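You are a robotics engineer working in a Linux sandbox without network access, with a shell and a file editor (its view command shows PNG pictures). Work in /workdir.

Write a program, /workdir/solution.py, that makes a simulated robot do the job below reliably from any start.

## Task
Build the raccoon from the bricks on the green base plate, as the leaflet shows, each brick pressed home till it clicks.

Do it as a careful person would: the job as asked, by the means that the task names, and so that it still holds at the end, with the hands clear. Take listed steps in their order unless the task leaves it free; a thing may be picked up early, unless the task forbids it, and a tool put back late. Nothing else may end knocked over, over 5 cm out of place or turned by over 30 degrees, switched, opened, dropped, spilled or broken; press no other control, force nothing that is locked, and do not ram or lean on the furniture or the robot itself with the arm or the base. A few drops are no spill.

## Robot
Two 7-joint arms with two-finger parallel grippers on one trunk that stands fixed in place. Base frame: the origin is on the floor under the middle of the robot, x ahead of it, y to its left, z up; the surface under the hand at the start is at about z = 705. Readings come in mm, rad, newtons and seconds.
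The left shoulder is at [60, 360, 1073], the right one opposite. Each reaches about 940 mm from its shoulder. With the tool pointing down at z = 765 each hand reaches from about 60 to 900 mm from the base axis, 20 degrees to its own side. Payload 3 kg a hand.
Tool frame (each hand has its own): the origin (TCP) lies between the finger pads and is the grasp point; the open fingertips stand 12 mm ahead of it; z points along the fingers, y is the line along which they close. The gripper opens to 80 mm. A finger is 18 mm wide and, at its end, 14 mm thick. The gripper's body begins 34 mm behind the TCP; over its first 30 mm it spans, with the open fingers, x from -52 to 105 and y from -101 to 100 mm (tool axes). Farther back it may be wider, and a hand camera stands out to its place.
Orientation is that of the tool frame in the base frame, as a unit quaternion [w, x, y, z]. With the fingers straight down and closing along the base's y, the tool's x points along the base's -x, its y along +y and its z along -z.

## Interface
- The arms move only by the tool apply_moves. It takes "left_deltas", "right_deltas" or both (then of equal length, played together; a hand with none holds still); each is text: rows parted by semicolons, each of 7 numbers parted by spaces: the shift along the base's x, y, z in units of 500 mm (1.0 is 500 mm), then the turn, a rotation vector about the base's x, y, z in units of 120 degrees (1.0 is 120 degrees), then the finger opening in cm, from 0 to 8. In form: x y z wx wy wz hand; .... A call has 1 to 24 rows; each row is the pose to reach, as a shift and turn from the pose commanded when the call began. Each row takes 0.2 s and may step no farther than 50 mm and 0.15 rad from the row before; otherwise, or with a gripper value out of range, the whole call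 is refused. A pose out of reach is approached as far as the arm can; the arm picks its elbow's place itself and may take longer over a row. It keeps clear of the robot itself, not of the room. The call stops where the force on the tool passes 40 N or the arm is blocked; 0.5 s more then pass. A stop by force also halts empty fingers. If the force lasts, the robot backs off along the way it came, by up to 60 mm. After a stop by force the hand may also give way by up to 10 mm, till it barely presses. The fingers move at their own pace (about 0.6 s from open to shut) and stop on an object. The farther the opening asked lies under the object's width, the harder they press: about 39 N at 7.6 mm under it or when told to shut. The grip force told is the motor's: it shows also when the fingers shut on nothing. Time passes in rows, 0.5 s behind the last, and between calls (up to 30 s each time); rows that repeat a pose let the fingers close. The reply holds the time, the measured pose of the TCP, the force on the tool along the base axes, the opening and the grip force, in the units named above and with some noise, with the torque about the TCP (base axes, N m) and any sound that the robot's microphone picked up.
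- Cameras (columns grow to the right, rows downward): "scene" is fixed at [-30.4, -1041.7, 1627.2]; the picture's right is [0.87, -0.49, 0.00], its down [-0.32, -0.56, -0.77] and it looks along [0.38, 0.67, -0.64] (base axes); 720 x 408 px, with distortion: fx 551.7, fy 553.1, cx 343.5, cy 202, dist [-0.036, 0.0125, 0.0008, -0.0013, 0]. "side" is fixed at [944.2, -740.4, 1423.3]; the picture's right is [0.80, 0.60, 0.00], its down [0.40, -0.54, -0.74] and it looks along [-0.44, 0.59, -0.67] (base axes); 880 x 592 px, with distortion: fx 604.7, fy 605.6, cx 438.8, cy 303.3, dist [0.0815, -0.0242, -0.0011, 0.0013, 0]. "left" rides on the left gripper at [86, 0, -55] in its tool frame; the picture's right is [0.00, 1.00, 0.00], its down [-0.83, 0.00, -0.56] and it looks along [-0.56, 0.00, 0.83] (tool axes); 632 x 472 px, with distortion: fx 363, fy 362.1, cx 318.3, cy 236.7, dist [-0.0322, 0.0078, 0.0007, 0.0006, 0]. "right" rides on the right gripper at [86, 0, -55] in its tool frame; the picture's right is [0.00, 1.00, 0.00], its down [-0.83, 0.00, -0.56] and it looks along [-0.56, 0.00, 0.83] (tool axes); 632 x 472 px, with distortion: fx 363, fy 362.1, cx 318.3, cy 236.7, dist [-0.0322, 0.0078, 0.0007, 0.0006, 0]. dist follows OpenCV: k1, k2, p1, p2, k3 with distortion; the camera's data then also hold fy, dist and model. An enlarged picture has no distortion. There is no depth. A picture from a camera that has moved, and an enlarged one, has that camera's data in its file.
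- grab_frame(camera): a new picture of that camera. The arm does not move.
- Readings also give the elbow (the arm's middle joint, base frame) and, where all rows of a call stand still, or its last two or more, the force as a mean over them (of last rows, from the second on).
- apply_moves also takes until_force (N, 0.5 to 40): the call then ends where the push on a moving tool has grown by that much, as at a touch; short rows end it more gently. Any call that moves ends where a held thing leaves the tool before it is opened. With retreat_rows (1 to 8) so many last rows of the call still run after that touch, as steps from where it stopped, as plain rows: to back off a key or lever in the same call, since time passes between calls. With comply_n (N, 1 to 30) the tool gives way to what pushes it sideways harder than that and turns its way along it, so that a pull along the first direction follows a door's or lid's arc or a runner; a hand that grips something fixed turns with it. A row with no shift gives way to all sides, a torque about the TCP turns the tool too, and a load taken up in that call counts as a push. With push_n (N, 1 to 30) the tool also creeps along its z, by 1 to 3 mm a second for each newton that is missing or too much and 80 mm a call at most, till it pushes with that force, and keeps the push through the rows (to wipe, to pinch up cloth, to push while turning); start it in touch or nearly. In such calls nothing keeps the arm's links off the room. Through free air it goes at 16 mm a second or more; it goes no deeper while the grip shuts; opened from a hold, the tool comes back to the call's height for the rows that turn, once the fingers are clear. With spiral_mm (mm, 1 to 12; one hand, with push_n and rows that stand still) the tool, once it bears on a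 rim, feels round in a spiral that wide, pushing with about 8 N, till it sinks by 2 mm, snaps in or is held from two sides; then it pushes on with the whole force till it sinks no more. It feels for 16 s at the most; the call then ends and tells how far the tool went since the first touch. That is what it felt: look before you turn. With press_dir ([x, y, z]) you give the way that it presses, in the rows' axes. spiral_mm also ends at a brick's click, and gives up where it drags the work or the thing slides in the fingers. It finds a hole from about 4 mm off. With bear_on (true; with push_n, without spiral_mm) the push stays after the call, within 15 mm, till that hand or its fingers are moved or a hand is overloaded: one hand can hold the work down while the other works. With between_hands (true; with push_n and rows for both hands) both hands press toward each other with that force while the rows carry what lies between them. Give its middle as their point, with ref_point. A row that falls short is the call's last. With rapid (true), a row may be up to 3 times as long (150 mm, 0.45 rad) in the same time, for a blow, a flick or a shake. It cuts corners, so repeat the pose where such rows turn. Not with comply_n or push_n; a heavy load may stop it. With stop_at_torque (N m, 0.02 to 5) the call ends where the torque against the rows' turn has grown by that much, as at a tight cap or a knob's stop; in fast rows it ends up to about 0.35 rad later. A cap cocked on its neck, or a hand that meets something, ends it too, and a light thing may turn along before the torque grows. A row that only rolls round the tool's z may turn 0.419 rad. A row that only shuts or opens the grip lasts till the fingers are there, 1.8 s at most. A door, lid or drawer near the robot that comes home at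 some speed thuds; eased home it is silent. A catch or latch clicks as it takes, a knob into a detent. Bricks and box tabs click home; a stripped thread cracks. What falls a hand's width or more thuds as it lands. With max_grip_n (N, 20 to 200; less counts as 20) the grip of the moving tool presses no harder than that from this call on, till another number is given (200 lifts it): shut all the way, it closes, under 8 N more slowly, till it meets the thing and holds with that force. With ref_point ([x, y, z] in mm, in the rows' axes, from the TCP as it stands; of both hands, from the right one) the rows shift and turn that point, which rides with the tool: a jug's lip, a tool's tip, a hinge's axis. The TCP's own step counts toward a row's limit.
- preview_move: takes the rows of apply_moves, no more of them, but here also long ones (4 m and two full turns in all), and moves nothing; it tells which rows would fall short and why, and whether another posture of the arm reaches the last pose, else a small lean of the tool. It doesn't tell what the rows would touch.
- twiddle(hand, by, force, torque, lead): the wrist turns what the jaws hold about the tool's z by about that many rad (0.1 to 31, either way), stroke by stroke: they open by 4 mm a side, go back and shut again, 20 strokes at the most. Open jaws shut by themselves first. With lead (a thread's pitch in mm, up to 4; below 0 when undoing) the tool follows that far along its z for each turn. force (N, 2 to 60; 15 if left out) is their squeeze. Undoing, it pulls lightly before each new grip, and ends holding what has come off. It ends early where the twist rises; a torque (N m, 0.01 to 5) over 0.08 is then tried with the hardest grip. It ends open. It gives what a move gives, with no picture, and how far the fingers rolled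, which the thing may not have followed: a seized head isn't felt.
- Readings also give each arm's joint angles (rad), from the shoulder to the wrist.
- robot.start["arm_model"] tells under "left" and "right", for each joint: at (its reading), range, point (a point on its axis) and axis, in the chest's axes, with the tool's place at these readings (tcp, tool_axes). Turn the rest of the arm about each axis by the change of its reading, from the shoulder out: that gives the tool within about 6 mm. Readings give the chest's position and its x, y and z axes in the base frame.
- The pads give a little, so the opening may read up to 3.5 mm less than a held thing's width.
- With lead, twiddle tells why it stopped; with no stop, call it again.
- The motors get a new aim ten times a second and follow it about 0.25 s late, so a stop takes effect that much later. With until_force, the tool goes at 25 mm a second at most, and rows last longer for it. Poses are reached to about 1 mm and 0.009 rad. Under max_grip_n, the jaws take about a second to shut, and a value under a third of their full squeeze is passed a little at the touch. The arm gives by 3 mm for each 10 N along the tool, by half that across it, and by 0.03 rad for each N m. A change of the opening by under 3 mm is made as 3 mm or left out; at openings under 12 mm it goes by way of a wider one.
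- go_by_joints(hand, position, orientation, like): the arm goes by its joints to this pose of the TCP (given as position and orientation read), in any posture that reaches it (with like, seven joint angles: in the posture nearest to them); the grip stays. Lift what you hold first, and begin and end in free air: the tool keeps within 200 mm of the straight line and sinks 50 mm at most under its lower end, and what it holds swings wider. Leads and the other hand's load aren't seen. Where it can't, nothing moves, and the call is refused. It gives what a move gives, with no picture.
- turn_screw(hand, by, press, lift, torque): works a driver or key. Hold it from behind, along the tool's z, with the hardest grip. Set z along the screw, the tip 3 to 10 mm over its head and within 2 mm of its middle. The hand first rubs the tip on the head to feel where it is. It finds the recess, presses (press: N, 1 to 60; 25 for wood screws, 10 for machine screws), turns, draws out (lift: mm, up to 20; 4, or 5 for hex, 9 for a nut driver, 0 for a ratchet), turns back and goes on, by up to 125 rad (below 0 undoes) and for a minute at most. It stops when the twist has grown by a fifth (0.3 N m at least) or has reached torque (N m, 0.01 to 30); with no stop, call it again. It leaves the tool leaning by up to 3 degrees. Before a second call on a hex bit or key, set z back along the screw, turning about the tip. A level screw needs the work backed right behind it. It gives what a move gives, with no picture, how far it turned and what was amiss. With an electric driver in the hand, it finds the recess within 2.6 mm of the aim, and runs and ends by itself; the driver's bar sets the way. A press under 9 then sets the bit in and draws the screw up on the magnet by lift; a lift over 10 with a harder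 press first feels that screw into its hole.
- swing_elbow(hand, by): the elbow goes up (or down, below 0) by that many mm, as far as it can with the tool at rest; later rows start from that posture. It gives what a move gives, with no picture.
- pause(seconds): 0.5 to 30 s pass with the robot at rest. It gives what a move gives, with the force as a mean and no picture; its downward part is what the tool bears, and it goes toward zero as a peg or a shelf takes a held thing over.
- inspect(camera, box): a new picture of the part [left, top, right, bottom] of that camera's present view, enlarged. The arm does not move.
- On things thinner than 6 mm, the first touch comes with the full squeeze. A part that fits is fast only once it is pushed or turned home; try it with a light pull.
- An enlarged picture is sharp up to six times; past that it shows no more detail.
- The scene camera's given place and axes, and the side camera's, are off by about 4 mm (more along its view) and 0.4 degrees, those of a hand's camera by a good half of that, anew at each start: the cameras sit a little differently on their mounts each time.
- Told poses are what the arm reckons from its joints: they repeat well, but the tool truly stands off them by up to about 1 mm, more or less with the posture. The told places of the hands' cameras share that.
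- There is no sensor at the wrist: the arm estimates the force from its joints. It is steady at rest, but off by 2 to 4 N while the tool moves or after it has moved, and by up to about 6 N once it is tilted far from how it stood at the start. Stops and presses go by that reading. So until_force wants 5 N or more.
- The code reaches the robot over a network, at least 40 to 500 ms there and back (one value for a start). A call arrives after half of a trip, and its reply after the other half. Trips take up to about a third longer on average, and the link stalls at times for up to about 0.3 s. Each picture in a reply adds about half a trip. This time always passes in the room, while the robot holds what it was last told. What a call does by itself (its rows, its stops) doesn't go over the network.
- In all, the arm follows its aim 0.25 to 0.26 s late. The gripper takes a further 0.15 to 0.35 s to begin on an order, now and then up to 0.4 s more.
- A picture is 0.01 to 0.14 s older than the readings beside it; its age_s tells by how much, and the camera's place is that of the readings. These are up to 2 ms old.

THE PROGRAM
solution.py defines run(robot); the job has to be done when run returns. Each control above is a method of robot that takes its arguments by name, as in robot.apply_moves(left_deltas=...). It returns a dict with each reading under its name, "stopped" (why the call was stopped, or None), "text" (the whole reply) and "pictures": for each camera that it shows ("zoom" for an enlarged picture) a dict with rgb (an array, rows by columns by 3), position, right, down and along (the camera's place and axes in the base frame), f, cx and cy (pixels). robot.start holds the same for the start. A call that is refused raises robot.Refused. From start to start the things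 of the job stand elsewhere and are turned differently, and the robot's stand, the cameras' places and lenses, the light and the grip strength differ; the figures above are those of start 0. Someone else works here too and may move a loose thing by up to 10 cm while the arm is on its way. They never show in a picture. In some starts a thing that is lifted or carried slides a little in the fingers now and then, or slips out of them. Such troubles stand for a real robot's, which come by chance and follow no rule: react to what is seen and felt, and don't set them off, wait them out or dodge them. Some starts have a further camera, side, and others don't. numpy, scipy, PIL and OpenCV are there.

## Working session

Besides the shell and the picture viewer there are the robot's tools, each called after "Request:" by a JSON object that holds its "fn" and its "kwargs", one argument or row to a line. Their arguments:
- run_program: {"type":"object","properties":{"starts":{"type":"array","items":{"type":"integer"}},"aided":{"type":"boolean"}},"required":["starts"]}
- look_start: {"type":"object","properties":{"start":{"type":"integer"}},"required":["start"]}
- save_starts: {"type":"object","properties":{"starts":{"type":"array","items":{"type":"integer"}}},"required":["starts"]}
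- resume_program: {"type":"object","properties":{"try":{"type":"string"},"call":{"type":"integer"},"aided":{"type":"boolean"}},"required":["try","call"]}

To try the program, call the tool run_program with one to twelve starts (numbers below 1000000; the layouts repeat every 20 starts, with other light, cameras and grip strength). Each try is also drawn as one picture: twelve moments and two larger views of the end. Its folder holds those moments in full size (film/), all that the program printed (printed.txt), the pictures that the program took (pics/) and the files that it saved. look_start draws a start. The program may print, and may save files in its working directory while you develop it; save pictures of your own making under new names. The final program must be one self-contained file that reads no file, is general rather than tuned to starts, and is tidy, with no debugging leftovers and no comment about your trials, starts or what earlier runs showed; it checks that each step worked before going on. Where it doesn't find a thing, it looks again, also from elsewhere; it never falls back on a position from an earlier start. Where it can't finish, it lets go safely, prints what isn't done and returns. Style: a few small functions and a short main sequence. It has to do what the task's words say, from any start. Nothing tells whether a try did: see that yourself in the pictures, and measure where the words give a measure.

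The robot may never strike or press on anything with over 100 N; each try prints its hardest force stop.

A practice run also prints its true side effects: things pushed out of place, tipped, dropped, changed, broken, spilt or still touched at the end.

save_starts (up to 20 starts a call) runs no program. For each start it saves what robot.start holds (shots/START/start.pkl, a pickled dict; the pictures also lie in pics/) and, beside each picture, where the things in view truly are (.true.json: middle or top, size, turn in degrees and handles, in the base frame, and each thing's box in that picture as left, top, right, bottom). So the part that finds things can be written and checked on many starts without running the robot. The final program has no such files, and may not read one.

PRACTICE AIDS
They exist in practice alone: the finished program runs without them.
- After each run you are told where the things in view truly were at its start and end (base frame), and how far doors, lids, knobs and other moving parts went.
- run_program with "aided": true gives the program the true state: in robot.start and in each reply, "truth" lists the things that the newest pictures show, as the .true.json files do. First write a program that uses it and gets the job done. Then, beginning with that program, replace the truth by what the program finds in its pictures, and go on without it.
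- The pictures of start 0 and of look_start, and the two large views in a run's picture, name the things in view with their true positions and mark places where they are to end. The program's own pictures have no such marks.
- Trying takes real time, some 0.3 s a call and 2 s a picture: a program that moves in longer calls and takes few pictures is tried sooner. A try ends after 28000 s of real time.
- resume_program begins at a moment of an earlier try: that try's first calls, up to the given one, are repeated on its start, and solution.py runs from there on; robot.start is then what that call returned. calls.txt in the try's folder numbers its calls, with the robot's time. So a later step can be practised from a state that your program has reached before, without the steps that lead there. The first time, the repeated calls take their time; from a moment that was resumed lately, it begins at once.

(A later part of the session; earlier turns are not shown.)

View /workdir/dev/a.jpg

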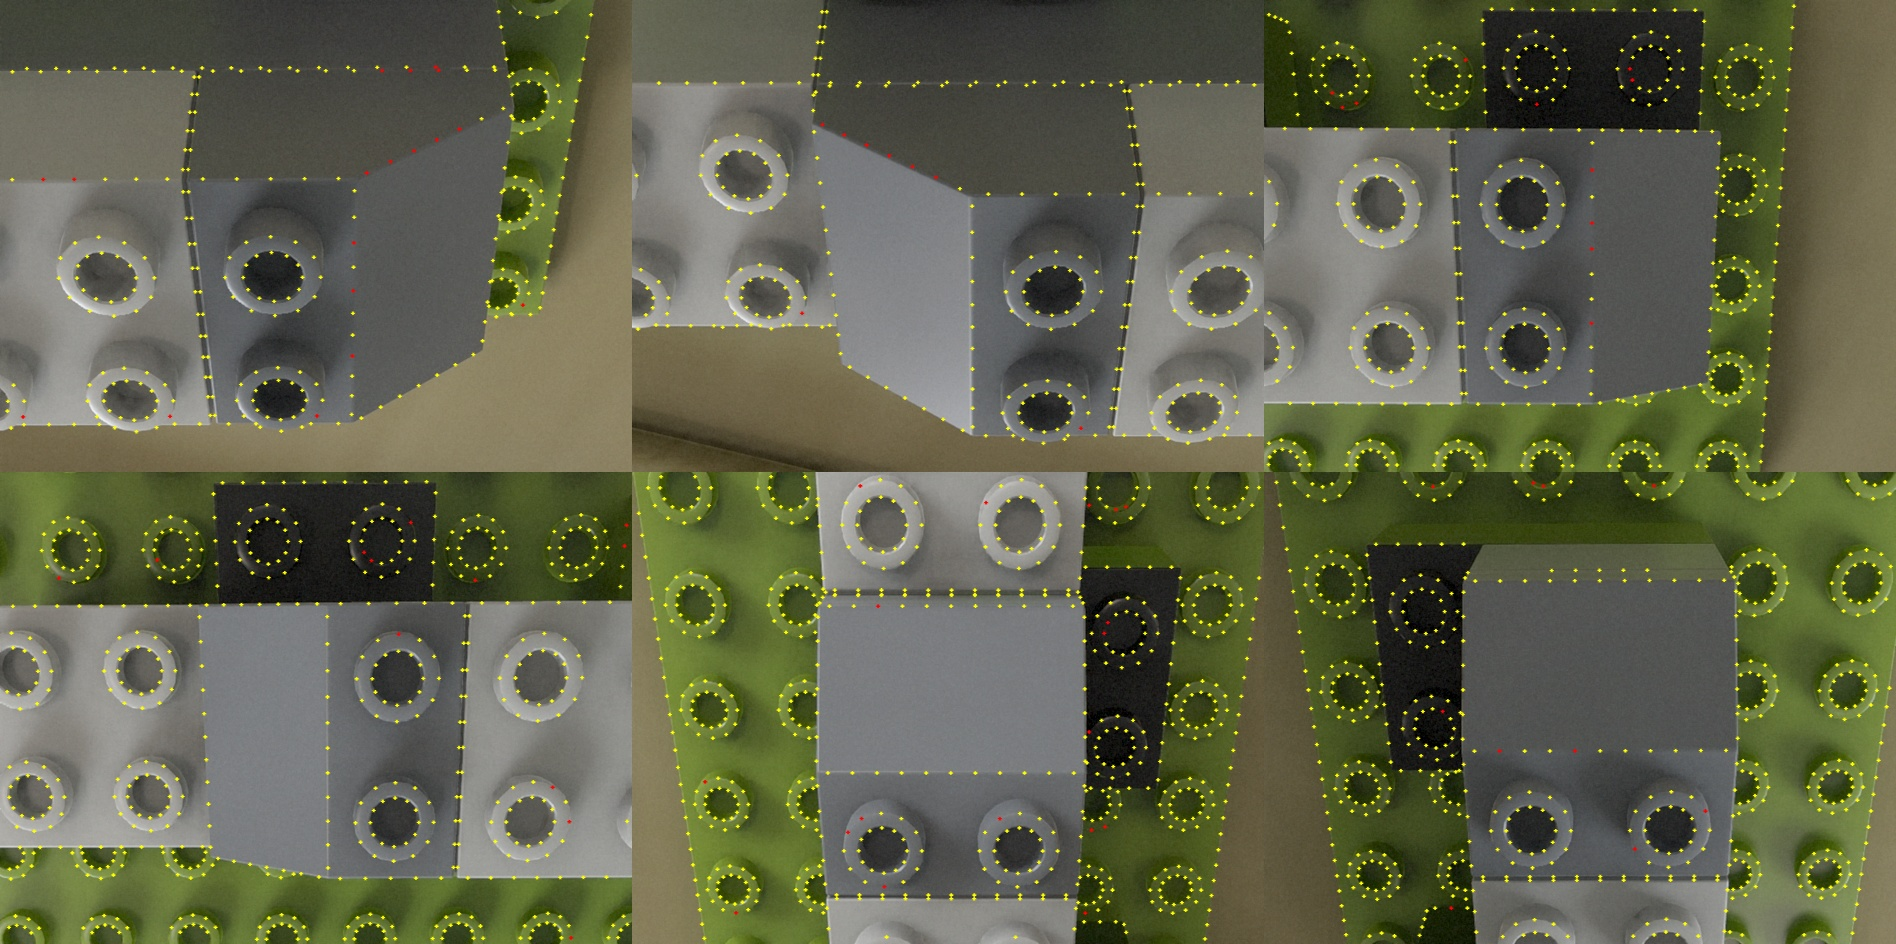

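```bash
cd /workdir && ls -la . src dev && wc -l src/*.py && cat src/10_shapes.py src/20_vision.py
```

```text
.:
total 80
drwxr-xr-x  8 agent agent  4096 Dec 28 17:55 .
drwxr-xr-x 22 root  root   4096 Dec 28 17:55 ..
drwxr-xr-x  2 agent agent  4096 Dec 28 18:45 dev
drwxr-xr-x  2 agent agent  4096 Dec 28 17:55 pics
drwxr-xr-x 23 agent agent  4096 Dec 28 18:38 runs
drwxr-xr-x 22 agent agent  4096 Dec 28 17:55 shots
-rw-r--r--  1 agent agent 48417 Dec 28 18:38 solution.py
drwxr-xr-x  2 agent agent  4096 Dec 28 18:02 src
drwxr-xr-x  3 agent agent  4096 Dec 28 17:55 start0

dev:
total 60668
drwxr-xr-x 2 agent agent     4096 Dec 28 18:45 .
drwxr-xr-x 8 agent agent     4096 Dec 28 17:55 ..
-rw-r--r-- 1 agent agent   638561 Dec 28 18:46 a.jpg
-rw-r--r-- 1 agent agent      726 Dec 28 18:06 build.py
-rw-r--r-- 1 agent agent     3124 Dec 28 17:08 collect.py
-rw-r--r-- 1 agent agent     3505 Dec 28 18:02 collect2.py
-rw-r--r-- 1 agent agent     4557 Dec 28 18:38 debug.py
-rw-r--r-- 1 agent agent     1281 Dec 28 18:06 e1.py
-rw-r--r-- 1 agent agent     1267 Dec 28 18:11 e2.py
-rw-r--r-- 1 agent agent      999 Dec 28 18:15 e3.py
-rw-r--r-- 1 agent agent      979 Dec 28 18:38 e4.py
-rw-r--r-- 1 agent agent  3581887 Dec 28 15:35 leaf.png
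-rw-r--r-- 1 agent agent  1187336 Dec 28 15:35 leaf0.png
-rw-r--r-- 1 agent agent      503 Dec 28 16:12 mont.py
-rw-r--r-- 1 agent agent     1659 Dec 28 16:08 motion0.py
-rw-r--r-- 1 agent agent     1793 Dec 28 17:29 mounts.pkl
-rw-r--r-- 1 agent agent 42977584 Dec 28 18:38 seated.pkl
-rw-r--r-- 1 agent agent     1012 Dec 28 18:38 seated.py
-rw-r--r-- 1 agent agent  3531534 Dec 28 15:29 side0.png
-rw-r--r-- 1 agent agent  3404128 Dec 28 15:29 side12.png
-rw-r--r-- 1 agent agent  3381460 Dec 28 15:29 side18.png
-rw-r--r-- 1 agent agent  3285088 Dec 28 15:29 side6.png
-rw-r--r-- 1 agent agent      896 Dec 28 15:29 summ.py
-rw-r--r-- 1 agent agent     1304 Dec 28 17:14 t1.py
-rw-r--r-- 1 agent agent     2915 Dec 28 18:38 t10.py
-rw-r--r-- 1 agent agent     2933 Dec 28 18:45 t11.py
-rw-r--r-- 1 agent agent     1863 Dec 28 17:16 t2.py
-rw-r--r-- 1 agent agent     1374 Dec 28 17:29 t3.py
-rw-r--r-- 1 agent agent     1395 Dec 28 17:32 t4.py
-rw-r--r-- 1 agent agent     1152 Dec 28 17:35 t5.py
-rw-r--r-- 1 agent agent     1902 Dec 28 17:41 t6.py
-rw-r--r-- 1 agent agent      985 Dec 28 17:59 t7.py
-rw-r--r-- 1 agent agent     1358 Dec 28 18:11 t8.py
-rw-r--r-- 1 agent agent     2652 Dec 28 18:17 t9.py
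-rw-r--r-- 1 agent agent     2126 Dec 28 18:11 vt.py

src:
total 56
drwxr-xr-x 2 agent agent 4096 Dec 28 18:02 .
drwxr-xr-x 8 agent agent 4096 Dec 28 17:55 ..
-rw-r--r-- 1 agent agent 4416 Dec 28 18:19 10_shapes.py
-rw-r--r-- 1 agent agent 7774 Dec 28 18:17 20_vision.py
-rw-r--r-- 1 agent agent 3586 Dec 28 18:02 25_recognise.py
-rw-r--r-- 1 agent agent 5796 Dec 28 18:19 30_hand.py
-rw-r--r-- 1 agent agent 9113 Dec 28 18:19 40_site.py
-rw-r--r-- 1 agent agent 7835 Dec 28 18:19 50_build.py
  111 src/10_shapes.py
  147 src/20_vision.py
   73 src/25_recognise.py
  111 src/30_hand.py
  173 src/40_site.py
  168 src/50_build.py
  783 total
"""Builds the brick raccoon on the green base plate with both arms. Lengths are in mm, angles in rad."""
from collections import namedtuple
from itertools import product

import cv2
import numpy as np
from numpy.linalg import inv, norm
from scipy.optimize import least_squares
from scipy.spatial.transform import Rotation

# ---------------------------------------------------------------- poses (4 x 4 matrices)

X, Y, Z = np.eye(3)


def shift(offset):
    pose = np.eye(4)
    pose[:3, 3] = offset
    return pose


def turn(rotvec):
    pose = np.eye(4)
    pose[:3, :3] = cv2.Rodrigues(np.asarray(rotvec, float))[0]
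    return pose


def from_six(six):
    return shift(six[:3]) @ turn(six[3:])


def to_six(pose):
    return np.r_[pose[:3, 3], Rotation.from_matrix(pose[:3, :3]).as_rotvec()]


def apply(pose, points):
    return np.asarray(points) @ pose[:3, :3].T + pose[:3, 3]


def heading(pose):
    return np.arctan2(pose[1, 0], pose[0, 0])


def wrap(angle):
    return (angle + np.pi) % (2 * np.pi) - np.pi


def unit(vectors):
    return vectors / np.maximum(norm(vectors, axis=-1, keepdims=True), 1e-9)


# ---------------------------------------------------------------- shapes

PITCH, HEIGHT, PLATE_HEIGHT = 16.0, 19.2, 6.4
STUD_HEIGHT, STUD_RADIUS, HOLE_RADIUS, BEVEL, FOOT_BEVEL = 4.25, 4.6, 2.85, 0.1, 0.4
BODY, HOLE, RIM = range(3)
Edges = namedtuple("Edges", "points tangents outward lengths groups")


class Shape:
    """A convex profile in x and z drawn out along y, with hollow studs on top."""

    def __init__(self, profile, width, studs=()):
        ring = np.array([[x, 0, z] for x, z in profile], float)
        normals = unit(np.cross(np.roll(ring, -1, 0) - ring, -Y))
        self.normals = np.vstack([normals, Y, -Y])
        self.limits = np.r_[(normals * ring).sum(1), width / 2, width / 2]
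        front, back = ring - Y * width / 2, ring + Y * width / 2
        self.corners = np.vstack([front, back])
        self.size = np.ptp(self.corners, axis=0)
        self.studs = np.array([[x, y, self.size[2]] for x, y in studs]).reshape(-1, 3)
        rows = []
        for a, b in [*zip(front, np.roll(front, 1, 0)), *zip(back, np.roll(back, 1, 0)), *zip(front, back)]:
            count = max(1, round(norm(b - a) / 3))
            outward = self.normals[abs(self.normals @ (a + b) / 2 - self.limits) < 1e-6].sum(0)
            start = a - outward * BEVEL + Z * FOOT_BEVEL * (outward[2] < 0)
            rows += [(start + (b - a) * (i + 0.5) / count, unit(b - a), outward, 3.0, BODY) for i in range(count)]
        for stud, angle in product(self.studs + Z * STUD_HEIGHT, np.arange(12) * np.pi / 6):
            radial = X * np.cos(angle) + Y * np.sin(angle)
            rows.append((stud + radial * HOLE_RADIUS, np.cross(Z, radial), radial, 1.6, HOLE))
            rows.append((stud + radial * STUD_RADIUS, np.cross(Z, radial), radial, 1.6, RIM))
        self.edges = Edges(*map(np.array, zip(*rows)))

    def hides(self, eye, points):
        """Tells for each point whether the shape stands between it and the eye."""
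        rays = points - eye + 1e-9
        ends = 1 - 0.3 / norm(rays, axis=1)
        slope = rays @ self.normals.T
        cut = (self.limits - 0.05 - self.normals @ eye) / slope
        enter, leave = np.where(slope < 0, cut, 0).max(1), np.where(slope > 0, cut, 9).min(1)
        hidden = enter < np.minimum(leave, ends)
        slab = np.sort((self.size[2] + np.array([0, STUD_HEIGHT - 0.4]) - eye[2]) / rays[:, 2:], axis=1)
        slab[:, 1] = np.minimum(slab[:, 1], ends)
        studs, flat = (self.studs - eye)[:, :2], rays[:, :2]
        along, square = flat @ studs.T, (flat ** 2).sum(1, keepdims=True)
        nearest = np.clip(along / square, slab[:, :1], slab[:, 1:])
        miss = nearest ** 2 * square - 2 * nearest * along + (studs ** 2).sum(1)
        return hidden | ((miss < STUD_RADIUS ** 2).any(1) & (slab[:, 0] < slab[:, 1]))


def block(columns, rows=2, height=HEIGHT):
    half = columns * PITCH / 2 - 0.15
    studs = product(*[(np.arange(n) - (n - 1) / 2) * PITCH for n in (columns, rows)])
    return Shape([(-half, 0), (half, 0), (half, height), (-half, height)], rows * PITCH - 0.3, studs)


PLATE = block(10, 6, PLATE_HEIGHT)
SHAPES = {f"2x{n}": block(n) for n in (2, 3, 4, 6)}
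SHAPES["slope"] = Shape([(-15.85, 0), (15.85, 0), (15.85, HEIGHT), (0.1, HEIGHT), (-15.85, 6.7)], 31.7,
                        [(8, -8), (8, 8)])

# ---------------------------------------------------------------- fitting shapes to pictures

TONES = np.float32([[1 / 3, 1 / 3, 1 / 3], [0.5, 0.5, -1], [-1, 1, 0]]).T  # from RGB to lightness, warmth, green


class View:
    """An undistorted picture with its camera."""

    def __init__(self, picture, mount_error=np.eye(4)):
        self.told = shift(picture["position"])
        self.told[:3, :3] = np.column_stack([picture[axis] for axis in ("right", "down", "along")])
        self.pose = self.told @ mount_error
        self.eye = self.pose[:3, 3]
        self.f, self.centre = picture["f"], np.array([picture["cx"], picture["cy"]])
        self.rgb = np.asarray(picture["rgb"], np.float32)
        self.size = np.array(self.rgb.shape[1::-1])
        self.smooth = cv2.GaussianBlur(self.rgb, (0, 0), 0.9) + 15
        self.tones = np.log(self.smooth) @ TONES

    def project(self, points):
        local = apply(inv(self.pose), points)
        return local[..., :2] / np.maximum(local[..., 2:], 1) * self.f + self.centre

    def on_level(self, pixels, z):
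        flat = (np.asarray(pixels) - self.centre) / self.f
        rays = flat @ self.pose[:3, :2].T + self.pose[:3, 2]
        return self.eye + rays * (z - self.eye[2]) / rays[..., 2:]

    def scale(self, point):
        """Pixels per mm at a point."""
        return self.f / max((point - self.eye) @ self.pose[:3, 2], 30)

    def shows(self, points, margin=4):
        pixels = self.project(points)
        return ((pixels > margin) & (pixels < self.size - 1 - margin)).all(-1)


def moved(edges, pose):
    return edges._replace(points=apply(pose, edges.points), tangents=edges.tangents @ pose[:3, :3].T,
                          outward=edges.outward @ pose[:3, :3].T)


def visible_edges(view, parts, covers=()):
    """The edge points of parts, given as (shape, pose), that neither they nor the covers hide."""
    edges = Edges(*map(np.concatenate, zip(*[moved(shape.edges, pose) for shape, pose in parts])))
    keep = view.shows(edges.points)
    for shape, pose in [*parts, *covers]:
        keep[keep] = ~shape.hides(apply(inv(pose), view.eye), apply(inv(pose), edges.points[keep]))
    return Edges(*(field[keep] for field in edges))


def sample(image, pixels):
    flat = pixels.reshape(len(pixels), -1, 2).astype(np.float32)
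    values = cv2.remap(image, flat, None, cv2.INTER_LINEAR, borderMode=cv2.BORDER_REPLICATE)
    return values.reshape(*pixels.shape[:-1], -1)


def match_edges(view, edges, spread):
    """Seeks the picture's edge across each edge point. Gives the directions, offsets (px) and qualities."""
    pixels = view.project(edges.points)
    along = view.project(edges.points + edges.tangents * edges.lengths[:, None]) - pixels
    across = unit(along[:, ::-1] * [1, -1])
    outward = view.project(edges.points + edges.outward) - pixels
    brighter = np.sign((outward * across).sum(1)) * (edges.groups == HOLE)
    steps = np.arange(-int(2.5 * spread) - 3, int(2.5 * spread) + 4)
    grid = (pixels[:, None, None] + steps[:, None, None] * across[:, None, None]
            + np.linspace(-0.45, 0.45, 7)[:, None] * along[:, None, None])
    profile = sample(view.smooth, grid).mean(2)
    slope = (profile[:, 2:] - profile[:, :-2]) / 2
    strength = norm(slope @ TONES, axis=2) * (slope.sum(2) * brighter[:, None] >= 0)
    contrast = norm(slope / profile[:, 1:-1] @ TONES, axis=2)[:, 1:-1]
    before, here, after = strength[:, :-2], strength[:, 1:-1], strength[:, 2:]
    offsets = steps[2:-2] + np.clip((after - before) / np.maximum(4 * here - 2 * before - 2 * after, 1e-6), -1, 1)
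    quality = (here >= before) * (here > after) * contrast ** 2 / (contrast ** 2 + 0.015 ** 2)
    quality *= np.exp(-0.5 * (offsets / spread) ** 2)
    best = np.arange(len(pixels)), (quality * np.sqrt(contrast)).argmax(1)
    return across, offsets[best], quality[best]


def align(view, parts, frame, freedom, covers=(), reach=1.0):
    """Moves the parts together onto the picture's edges.

    freedom tells how far they may plausibly shift along and turn about the frame's axes. Blur and light make
    bodies, holes and rims look a little larger or smaller; that is fitted too, so that it does not pass for depth.
    Gives the motion, the share of their edges that was found, and the length of edge in view.
    """
    values, motion = np.zeros(9), np.eye(4)
    stiffness = np.diag(1 / np.square([*freedom, 0.15, 0.15, 0.15]))
    scale = view.scale(frame[:3, 3])
    finest = max(0.9, 0.25 * scale)
    for i, spread in enumerate([*np.geomspace(max(reach * scale, finest), finest, 7), finest, finest, finest]):
        if i in (0, 5):
            seen = visible_edges(view, [(shape, motion @ pose) for shape, pose in parts], covers)
            undo = inv(motion)
            if len(seen.points) < 12:
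                return motion, 0.0, 0.0
        edges = moved(seen._replace(points=seen.points + seen.outward * values[6 + seen.groups, None]), motion @ undo)
        across, offsets, quality = match_edges(view, edges, spread)
        local = apply(inv(view.pose), edges.points)
        pull = np.c_[across, -(across * local[:, :2]).sum(1) / local[:, 2]] * view.f / local[:, 2:] @ view.pose[:3, :3].T
        swell = np.eye(3)[edges.groups] * (pull * edges.outward).sum(1, keepdims=True)
        pull = pull @ frame[:3, :3]
        jacobian = np.c_[pull, np.cross(apply(inv(frame), edges.points) - values[:3], pull), swell]
        weighted = jacobian.T * quality / spread ** 2
        values += np.linalg.solve(weighted @ jacobian + stiffness, weighted @ offsets - stiffness @ values)
        motion = frame @ from_six(values[:6]) @ inv(frame)
    CHECK("align", values)
    return motion, np.average(quality, weights=edges.lengths), edges.lengths.sum()


def edge_maps(view, factor):
    """How clear an edge lies near each pixel of the shrunk picture, for eight directions."""
    small = cv2.resize(view.tones, None, fx=factor, fy=factor, interpolation=cv2.INTER_AREA)
    dx, dy = (cv2.Sobel(small, cv2.CV_32F, *order) / 8 for order in ((1, 0), (0, 1)))
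    total = (dx ** 2 + dy ** 2).sum(2)
    clear = total / (total + 0.02 ** 2 + 0.5 * cv2.blur(total, (7, 7)))
    shares = [((dx * np.cos(a) + dy * np.sin(a)) ** 2).sum(2) / (total + 1e-9) for a in np.arange(8) * np.pi / 8]
    return np.array([cv2.dilate(np.float32(clear * share ** 3), np.ones((2, 2))) for share in shares])


def slide(view, guesses, reach, covers=()):
    """Slides each guess, a list of parts, level to where its edges suit the picture best.

    Gives a score and the shift for each.
    """
    scale = view.scale(guesses[0][0][1][:3, 3])
    factor = min(1, 1.5 / scale)
    pad = int(reach * scale * factor) + 1
    maps = np.pad(edge_maps(view, factor), ((0, 0), (pad, pad + 2), (pad, pad + 2)))
    windows = np.lib.stride_tricks.sliding_window_view(maps, (2 * pad + 1,) * 2, axis=(1, 2))
    results = []
    for parts in guesses:
        edges = visible_edges(view, parts, covers)
        if len(edges.points) < 12:
            results.append((-np.inf, np.eye(4)))
            continue
        pixels = view.project(edges.points)
        along = view.project(edges.points + edges.tangents) - pixels
        direction = np.round(np.arctan2(along[:, 0], -along[:, 1]) * 8 / np.pi).astype(int) % 8
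        columns, rows = np.round((pixels + 0.5) * factor).astype(int).T
        scores = np.tensordot(np.float32(edges.lengths), windows[direction, rows, columns], 1)
        step = (np.array(np.unravel_index(scores.argmax(), scores.shape))[::-1] - pad) / factor
        middle = edges.points.mean(0)
        results.append((scores.max() - 0.3 * edges.lengths.sum(),
                        shift(view.on_level(view.project(middle) + step, middle[2]) - middle)))
    return results
```

```bash
cd /workdir && cat src/25_recognise.py src/30_hand.py
```

```text
Fit = namedtuple("Fit", "score index pose quality")


def locate(view, guesses, reach, freedom, covers=(), tries=3):
    """Finds which guess, given as (parts, pose), the picture shows, and its exact pose.

    The freedom counts about upright axes that turn with the guess.
    """
    placed = [[(shape, pose @ place) for shape, place in parts] for parts, pose in guesses]
    slid = slide(view, placed, reach, covers)
    fits = []
    for i in np.argsort([-score for score, _ in slid])[:tries]:
        step = slid[i][1]
        pose = step @ guesses[i][1]
        frame = shift(pose[:3, 3]) @ turn(Z * heading(pose))
        motion, quality, length = align(view, [(s, step @ p) for s, p in placed[i]], frame, freedom, covers)
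        fits.append(Fit((quality - 0.55) * length if length else -np.inf, i, motion @ pose, quality))
    return max(fits, key=lambda fit: fit.score)


# ---------------------------------------------------------------- telling things apart

Brick = namedtuple("Brick", "kind pose shade")
SHADES = {"black": -0.6, "grey": 0.0, "white": 0.38}
GOOD_FIT = 0.6


def colour_masks(view):
    """The colourless and the light green pixels, judged against the wood that fills most of the picture."""
    _, warm, green = cv2.split(cv2.GaussianBlur(view.tones, (0, 0), 1))
    woody = warm - 1.5 * green
    wood = (woody > 0.3) & (green < 0.02)
    level, tint = (np.median(woody[wood]), np.median(green[wood])) if wood.mean() > 0.03 else (0.55, -0.1)
    lime = (green > tint + 0.18) & (green < tint + 0.45) & (warm > level - 0.3)
    return (woody < level - 0.27) & (woody > level - 0.85) & ~lime, lime


def outline_mask(view, parts, grow=0):
    mask = np.zeros(view.size[::-1], np.uint8)
    for shape, pose in parts:
        corners = np.clip(view.project(apply(pose, shape.corners)), -20000, 20000)
        cv2.fillConvexPoly(mask, cv2.convexHull(np.int32(np.round(corners))), 1)
    return cv2.distanceTransform(1 - mask, cv2.DIST_L2, 3) <= grow


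def shade(view, shape, pose):
    """How light a brick's stud rims, which catch little glare, are against the wood around it."""
    scale = view.scale(pose[:3, 3])
    near, far = (outline_mask(view, [(shape, pose)], grow * scale) for grow in (3, 14))
    around = far & ~near
    wood = around & ~colour_masks(view)[0]
    angles = np.arange(24) * np.pi / 12
    ring = np.c_[np.cos(angles), np.sin(angles), 0 * angles] * (STUD_RADIUS + HOLE_RADIUS) / 2
    rims = (shape.studs[:, None] + ring + Z * STUD_HEIGHT).reshape(-1, 3)
    light = view.tones[..., 0]
    return (np.median(sample(light, view.project(apply(pose, rims))[None]))
            - np.median(light[wood if wood.any() else around]))


def recognise(view, spot, covers=()):
    """The upright brick that covers a spot, or None."""
    guesses, kinds = [], []
    for kind, shape in SHAPES.items():
        spare = round(shape.size[0] / PITCH) - 2
        span = {"2x2": np.pi / 2, "slope": 2 * np.pi}.get(kind, np.pi)
        for angle, along in product(np.arange(0, span, np.pi / (18 + 5 * spare)), np.arange(spare + 1) - spare / 2):
            guesses.append(([(shape, np.eye(4))], shift(spot) @ turn(Z * angle) @ shift(X * along * PITCH)))
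            kinds.append(kind)
    fit = locate(view, guesses, 10, [5, 5, 3, 0.003, 0.003, 0.2], covers, tries=14)
    kind = kinds[fit.index]
    DEBUG("recognise", kind, "q %.2f" % fit.quality, fit.pose[:3, 3], "spot", spot)
    SNAP("recognise", view, [(SHAPES[kind], fit.pose)], covers)
    return Brick(kind, fit.pose, shade(view, SHAPES[kind], fit.pose)) if fit.quality > GOOD_FIT else None
# ---------------------------------------------------------------- the hands

DOWN = turn(Y * np.pi)
FINGER = Shape([(-10.5, -12.5), (10.5, -12.5), (10.5, 50), (-10.5, 50)], 27)


class Hand:
    """One arm. Its poses are upright when the fingers point down; the camera then sits toward their -x."""

    def __init__(self, robot, name):
        self.robot, self.name, self.side = robot, name, 1 if name == "left" else -1
        self.shoulder = np.add(robot.start["chest position"], robot.start["arm_model"][name]["point"][0])
        self.read(robot.start)
        self.aim, self.grip = self.pose, self.opening
        self.lens = View(robot.start["pictures"][name])
        self.camera, self.mount_error = inv(self.pose) @ self.lens.pose, np.eye(4)
        self.load = []  # the brick that it holds, as (shape, pose before the camera)

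    def read(self, reply):
        attitude = Rotation.from_quat(np.roll(reply[f"{self.name}_orientation"], -1)).as_rotvec()
        self.pose = shift(reply[f"{self.name}_position"]) @ turn(attitude) @ DOWN
        self.opening, self.force = reply[f"{self.name}_opening"], np.array(reply[f"{self.name}_ft_force"])
        self.stopped, self.clicked = reply.get("stopped"), "click" in str(reply.get("heard"))

    def bearing(self, point):
        return np.arctan2(*(point - self.shoulder)[1::-1])

    def wrist(self, pose):
        """How far the wrist is turned from the middle of its range."""
        return wrap(heading(pose) - self.bearing(pose[:3, 3]) + self.side * np.pi / 4)

    def path(self, waypoints, stride, swing):
        """Poses along straight lines, turning the way round that the wrist allows."""
        knots, poses = [], []
        for pose in [self.aim, *waypoints]:
            yaw = self.bearing(pose[:3, 3]) + self.wrist(pose) - self.side * np.pi / 4
            knots.append(np.r_[pose[:3, 3], yaw, to_six(turn(-Z * yaw) @ pose)[3:]])
        for a, b in zip(knots, knots[1:]):
            count = 1 + int(max(norm((b - a)[:3]) / stride, (abs(b[3] - a[3]) + norm((b - a)[4:])) / swing))
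            poses += [shift(k[:3]) @ turn(Z * k[3]) @ turn(k[4:]) for k in np.linspace(a, b, count + 1)[1:]]
        return poses

    def rows(self, poses):
        rows = [[*(pose - self.aim)[:3, 3] / 500, *to_six(pose @ inv(self.aim))[3:] / np.radians(120), self.grip / 10]
                for pose in poses]
        return {f"{self.name}_deltas": ";".join(" ".join(f"{value:.6f}" for value in row) for row in rows)}

    def can_reach(self, *waypoints):
        try:
            return "fall short" not in self.robot.preview_move(**self.rows(self.path(waypoints, 500, 1.5)))["text"]
        except self.robot.Refused:
            return False

    def move(self, *waypoints, grip=None, stride=45, pressing=False, **options):
        """Moves through the waypoints and tells whether it arrived."""
        self.grip = min(80, self.grip if grip is None else grip)
        poses = self.path(waypoints or [self.aim], stride, 0.14)
        for i in range(0, len(poses), 22):
            part = poses[i:i + 22]
            self.read(self.robot.apply_moves(**self.rows(part), **options))
            miss = to_six(inv(part[-1]) @ self.pose)
            arrived = not self.stopped and norm(miss[:3]) < 2 and norm(miss[3:]) < 0.015
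            if pressing and not self.stopped:
                self.aim = part[-1]
            else:
                self.aim = part[-1] @ from_six(0.4 * miss) if arrived else self.pose
            CHECK("move", self, part[-1], miss, arrived or pressing, options)
            if self.stopped or norm(miss[:3]) > 20:
                break
        return arrived

    def look(self, points=None):
        """A picture, enlarged to show these points."""
        size = self.lens.size
        low, high = 0 * size, size
        if points is not None:
            as_at_first = self.lens.pose @ inv(self.pose @ self.camera)
            pixels = np.clip(self.lens.project(apply(as_at_first, points)), 0, size)
            low, high = pixels.min(0), pixels.max(0)
        span = size * np.clip(((high - low) / size).max(), 0.15, 1)
        corner = np.clip((low + high - span) / 2, 0, size - span)
        reply = self.robot.inspect(camera=self.name, box=[int(value) for value in (*corner, *corner + span)])
        view = View(reply["pictures"]["zoom"], self.mount_error)
        self.camera = inv(self.pose) @ view.pose
        return view

    def facing(self, point, distance, yaw=0.0, lean=0.0, roll=0.0):
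        """The pose from which the camera has a point before it. Yaw and roll count toward the other arm."""
        attitude = turn(Z * (self.bearing(point) - self.side * yaw)) @ turn(Y * lean + X * self.side * roll)
        return shift(point) @ attitude @ shift(-apply(self.camera, distance * unit(Z - 0.12 * Y)))

    def held(self):
        """The pose of the brick in the hand."""
        return self.camera @ self.load[0][1]

    def fingers(self):
        return [(FINGER, self.pose @ shift(Y * side * (self.opening / 2 + 13.5))) for side in (1, -1)]

    def covers(self):
        """What of the hand and its load may hide things from its camera."""
        return self.fingers() + [(shape, self.pose @ self.camera @ place) for shape, place in self.load]


def clearance(pose, opening, points):
    """How far the points stay from the fingers, the gripper and its camera on their way down to a pose."""
    x, y, z = apply(inv(pose), points).T
    gap = opening / 2
    boxes = [(-9, 9, gap, gap + 15.5, -12), (-10, 10, gap, gap + 19, 3), (-11, 11, gap, gap + 27, 14),
             (-35, 35, -9, 102, 34), (-105, 53, -9, 35, 34)]
    return min(np.max([back - x, x - front, inner - abs(y), abs(y) - outer, bottom - z], 0).min(initial=99)
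               for back, front, inner, outer, bottom in boxes)
```

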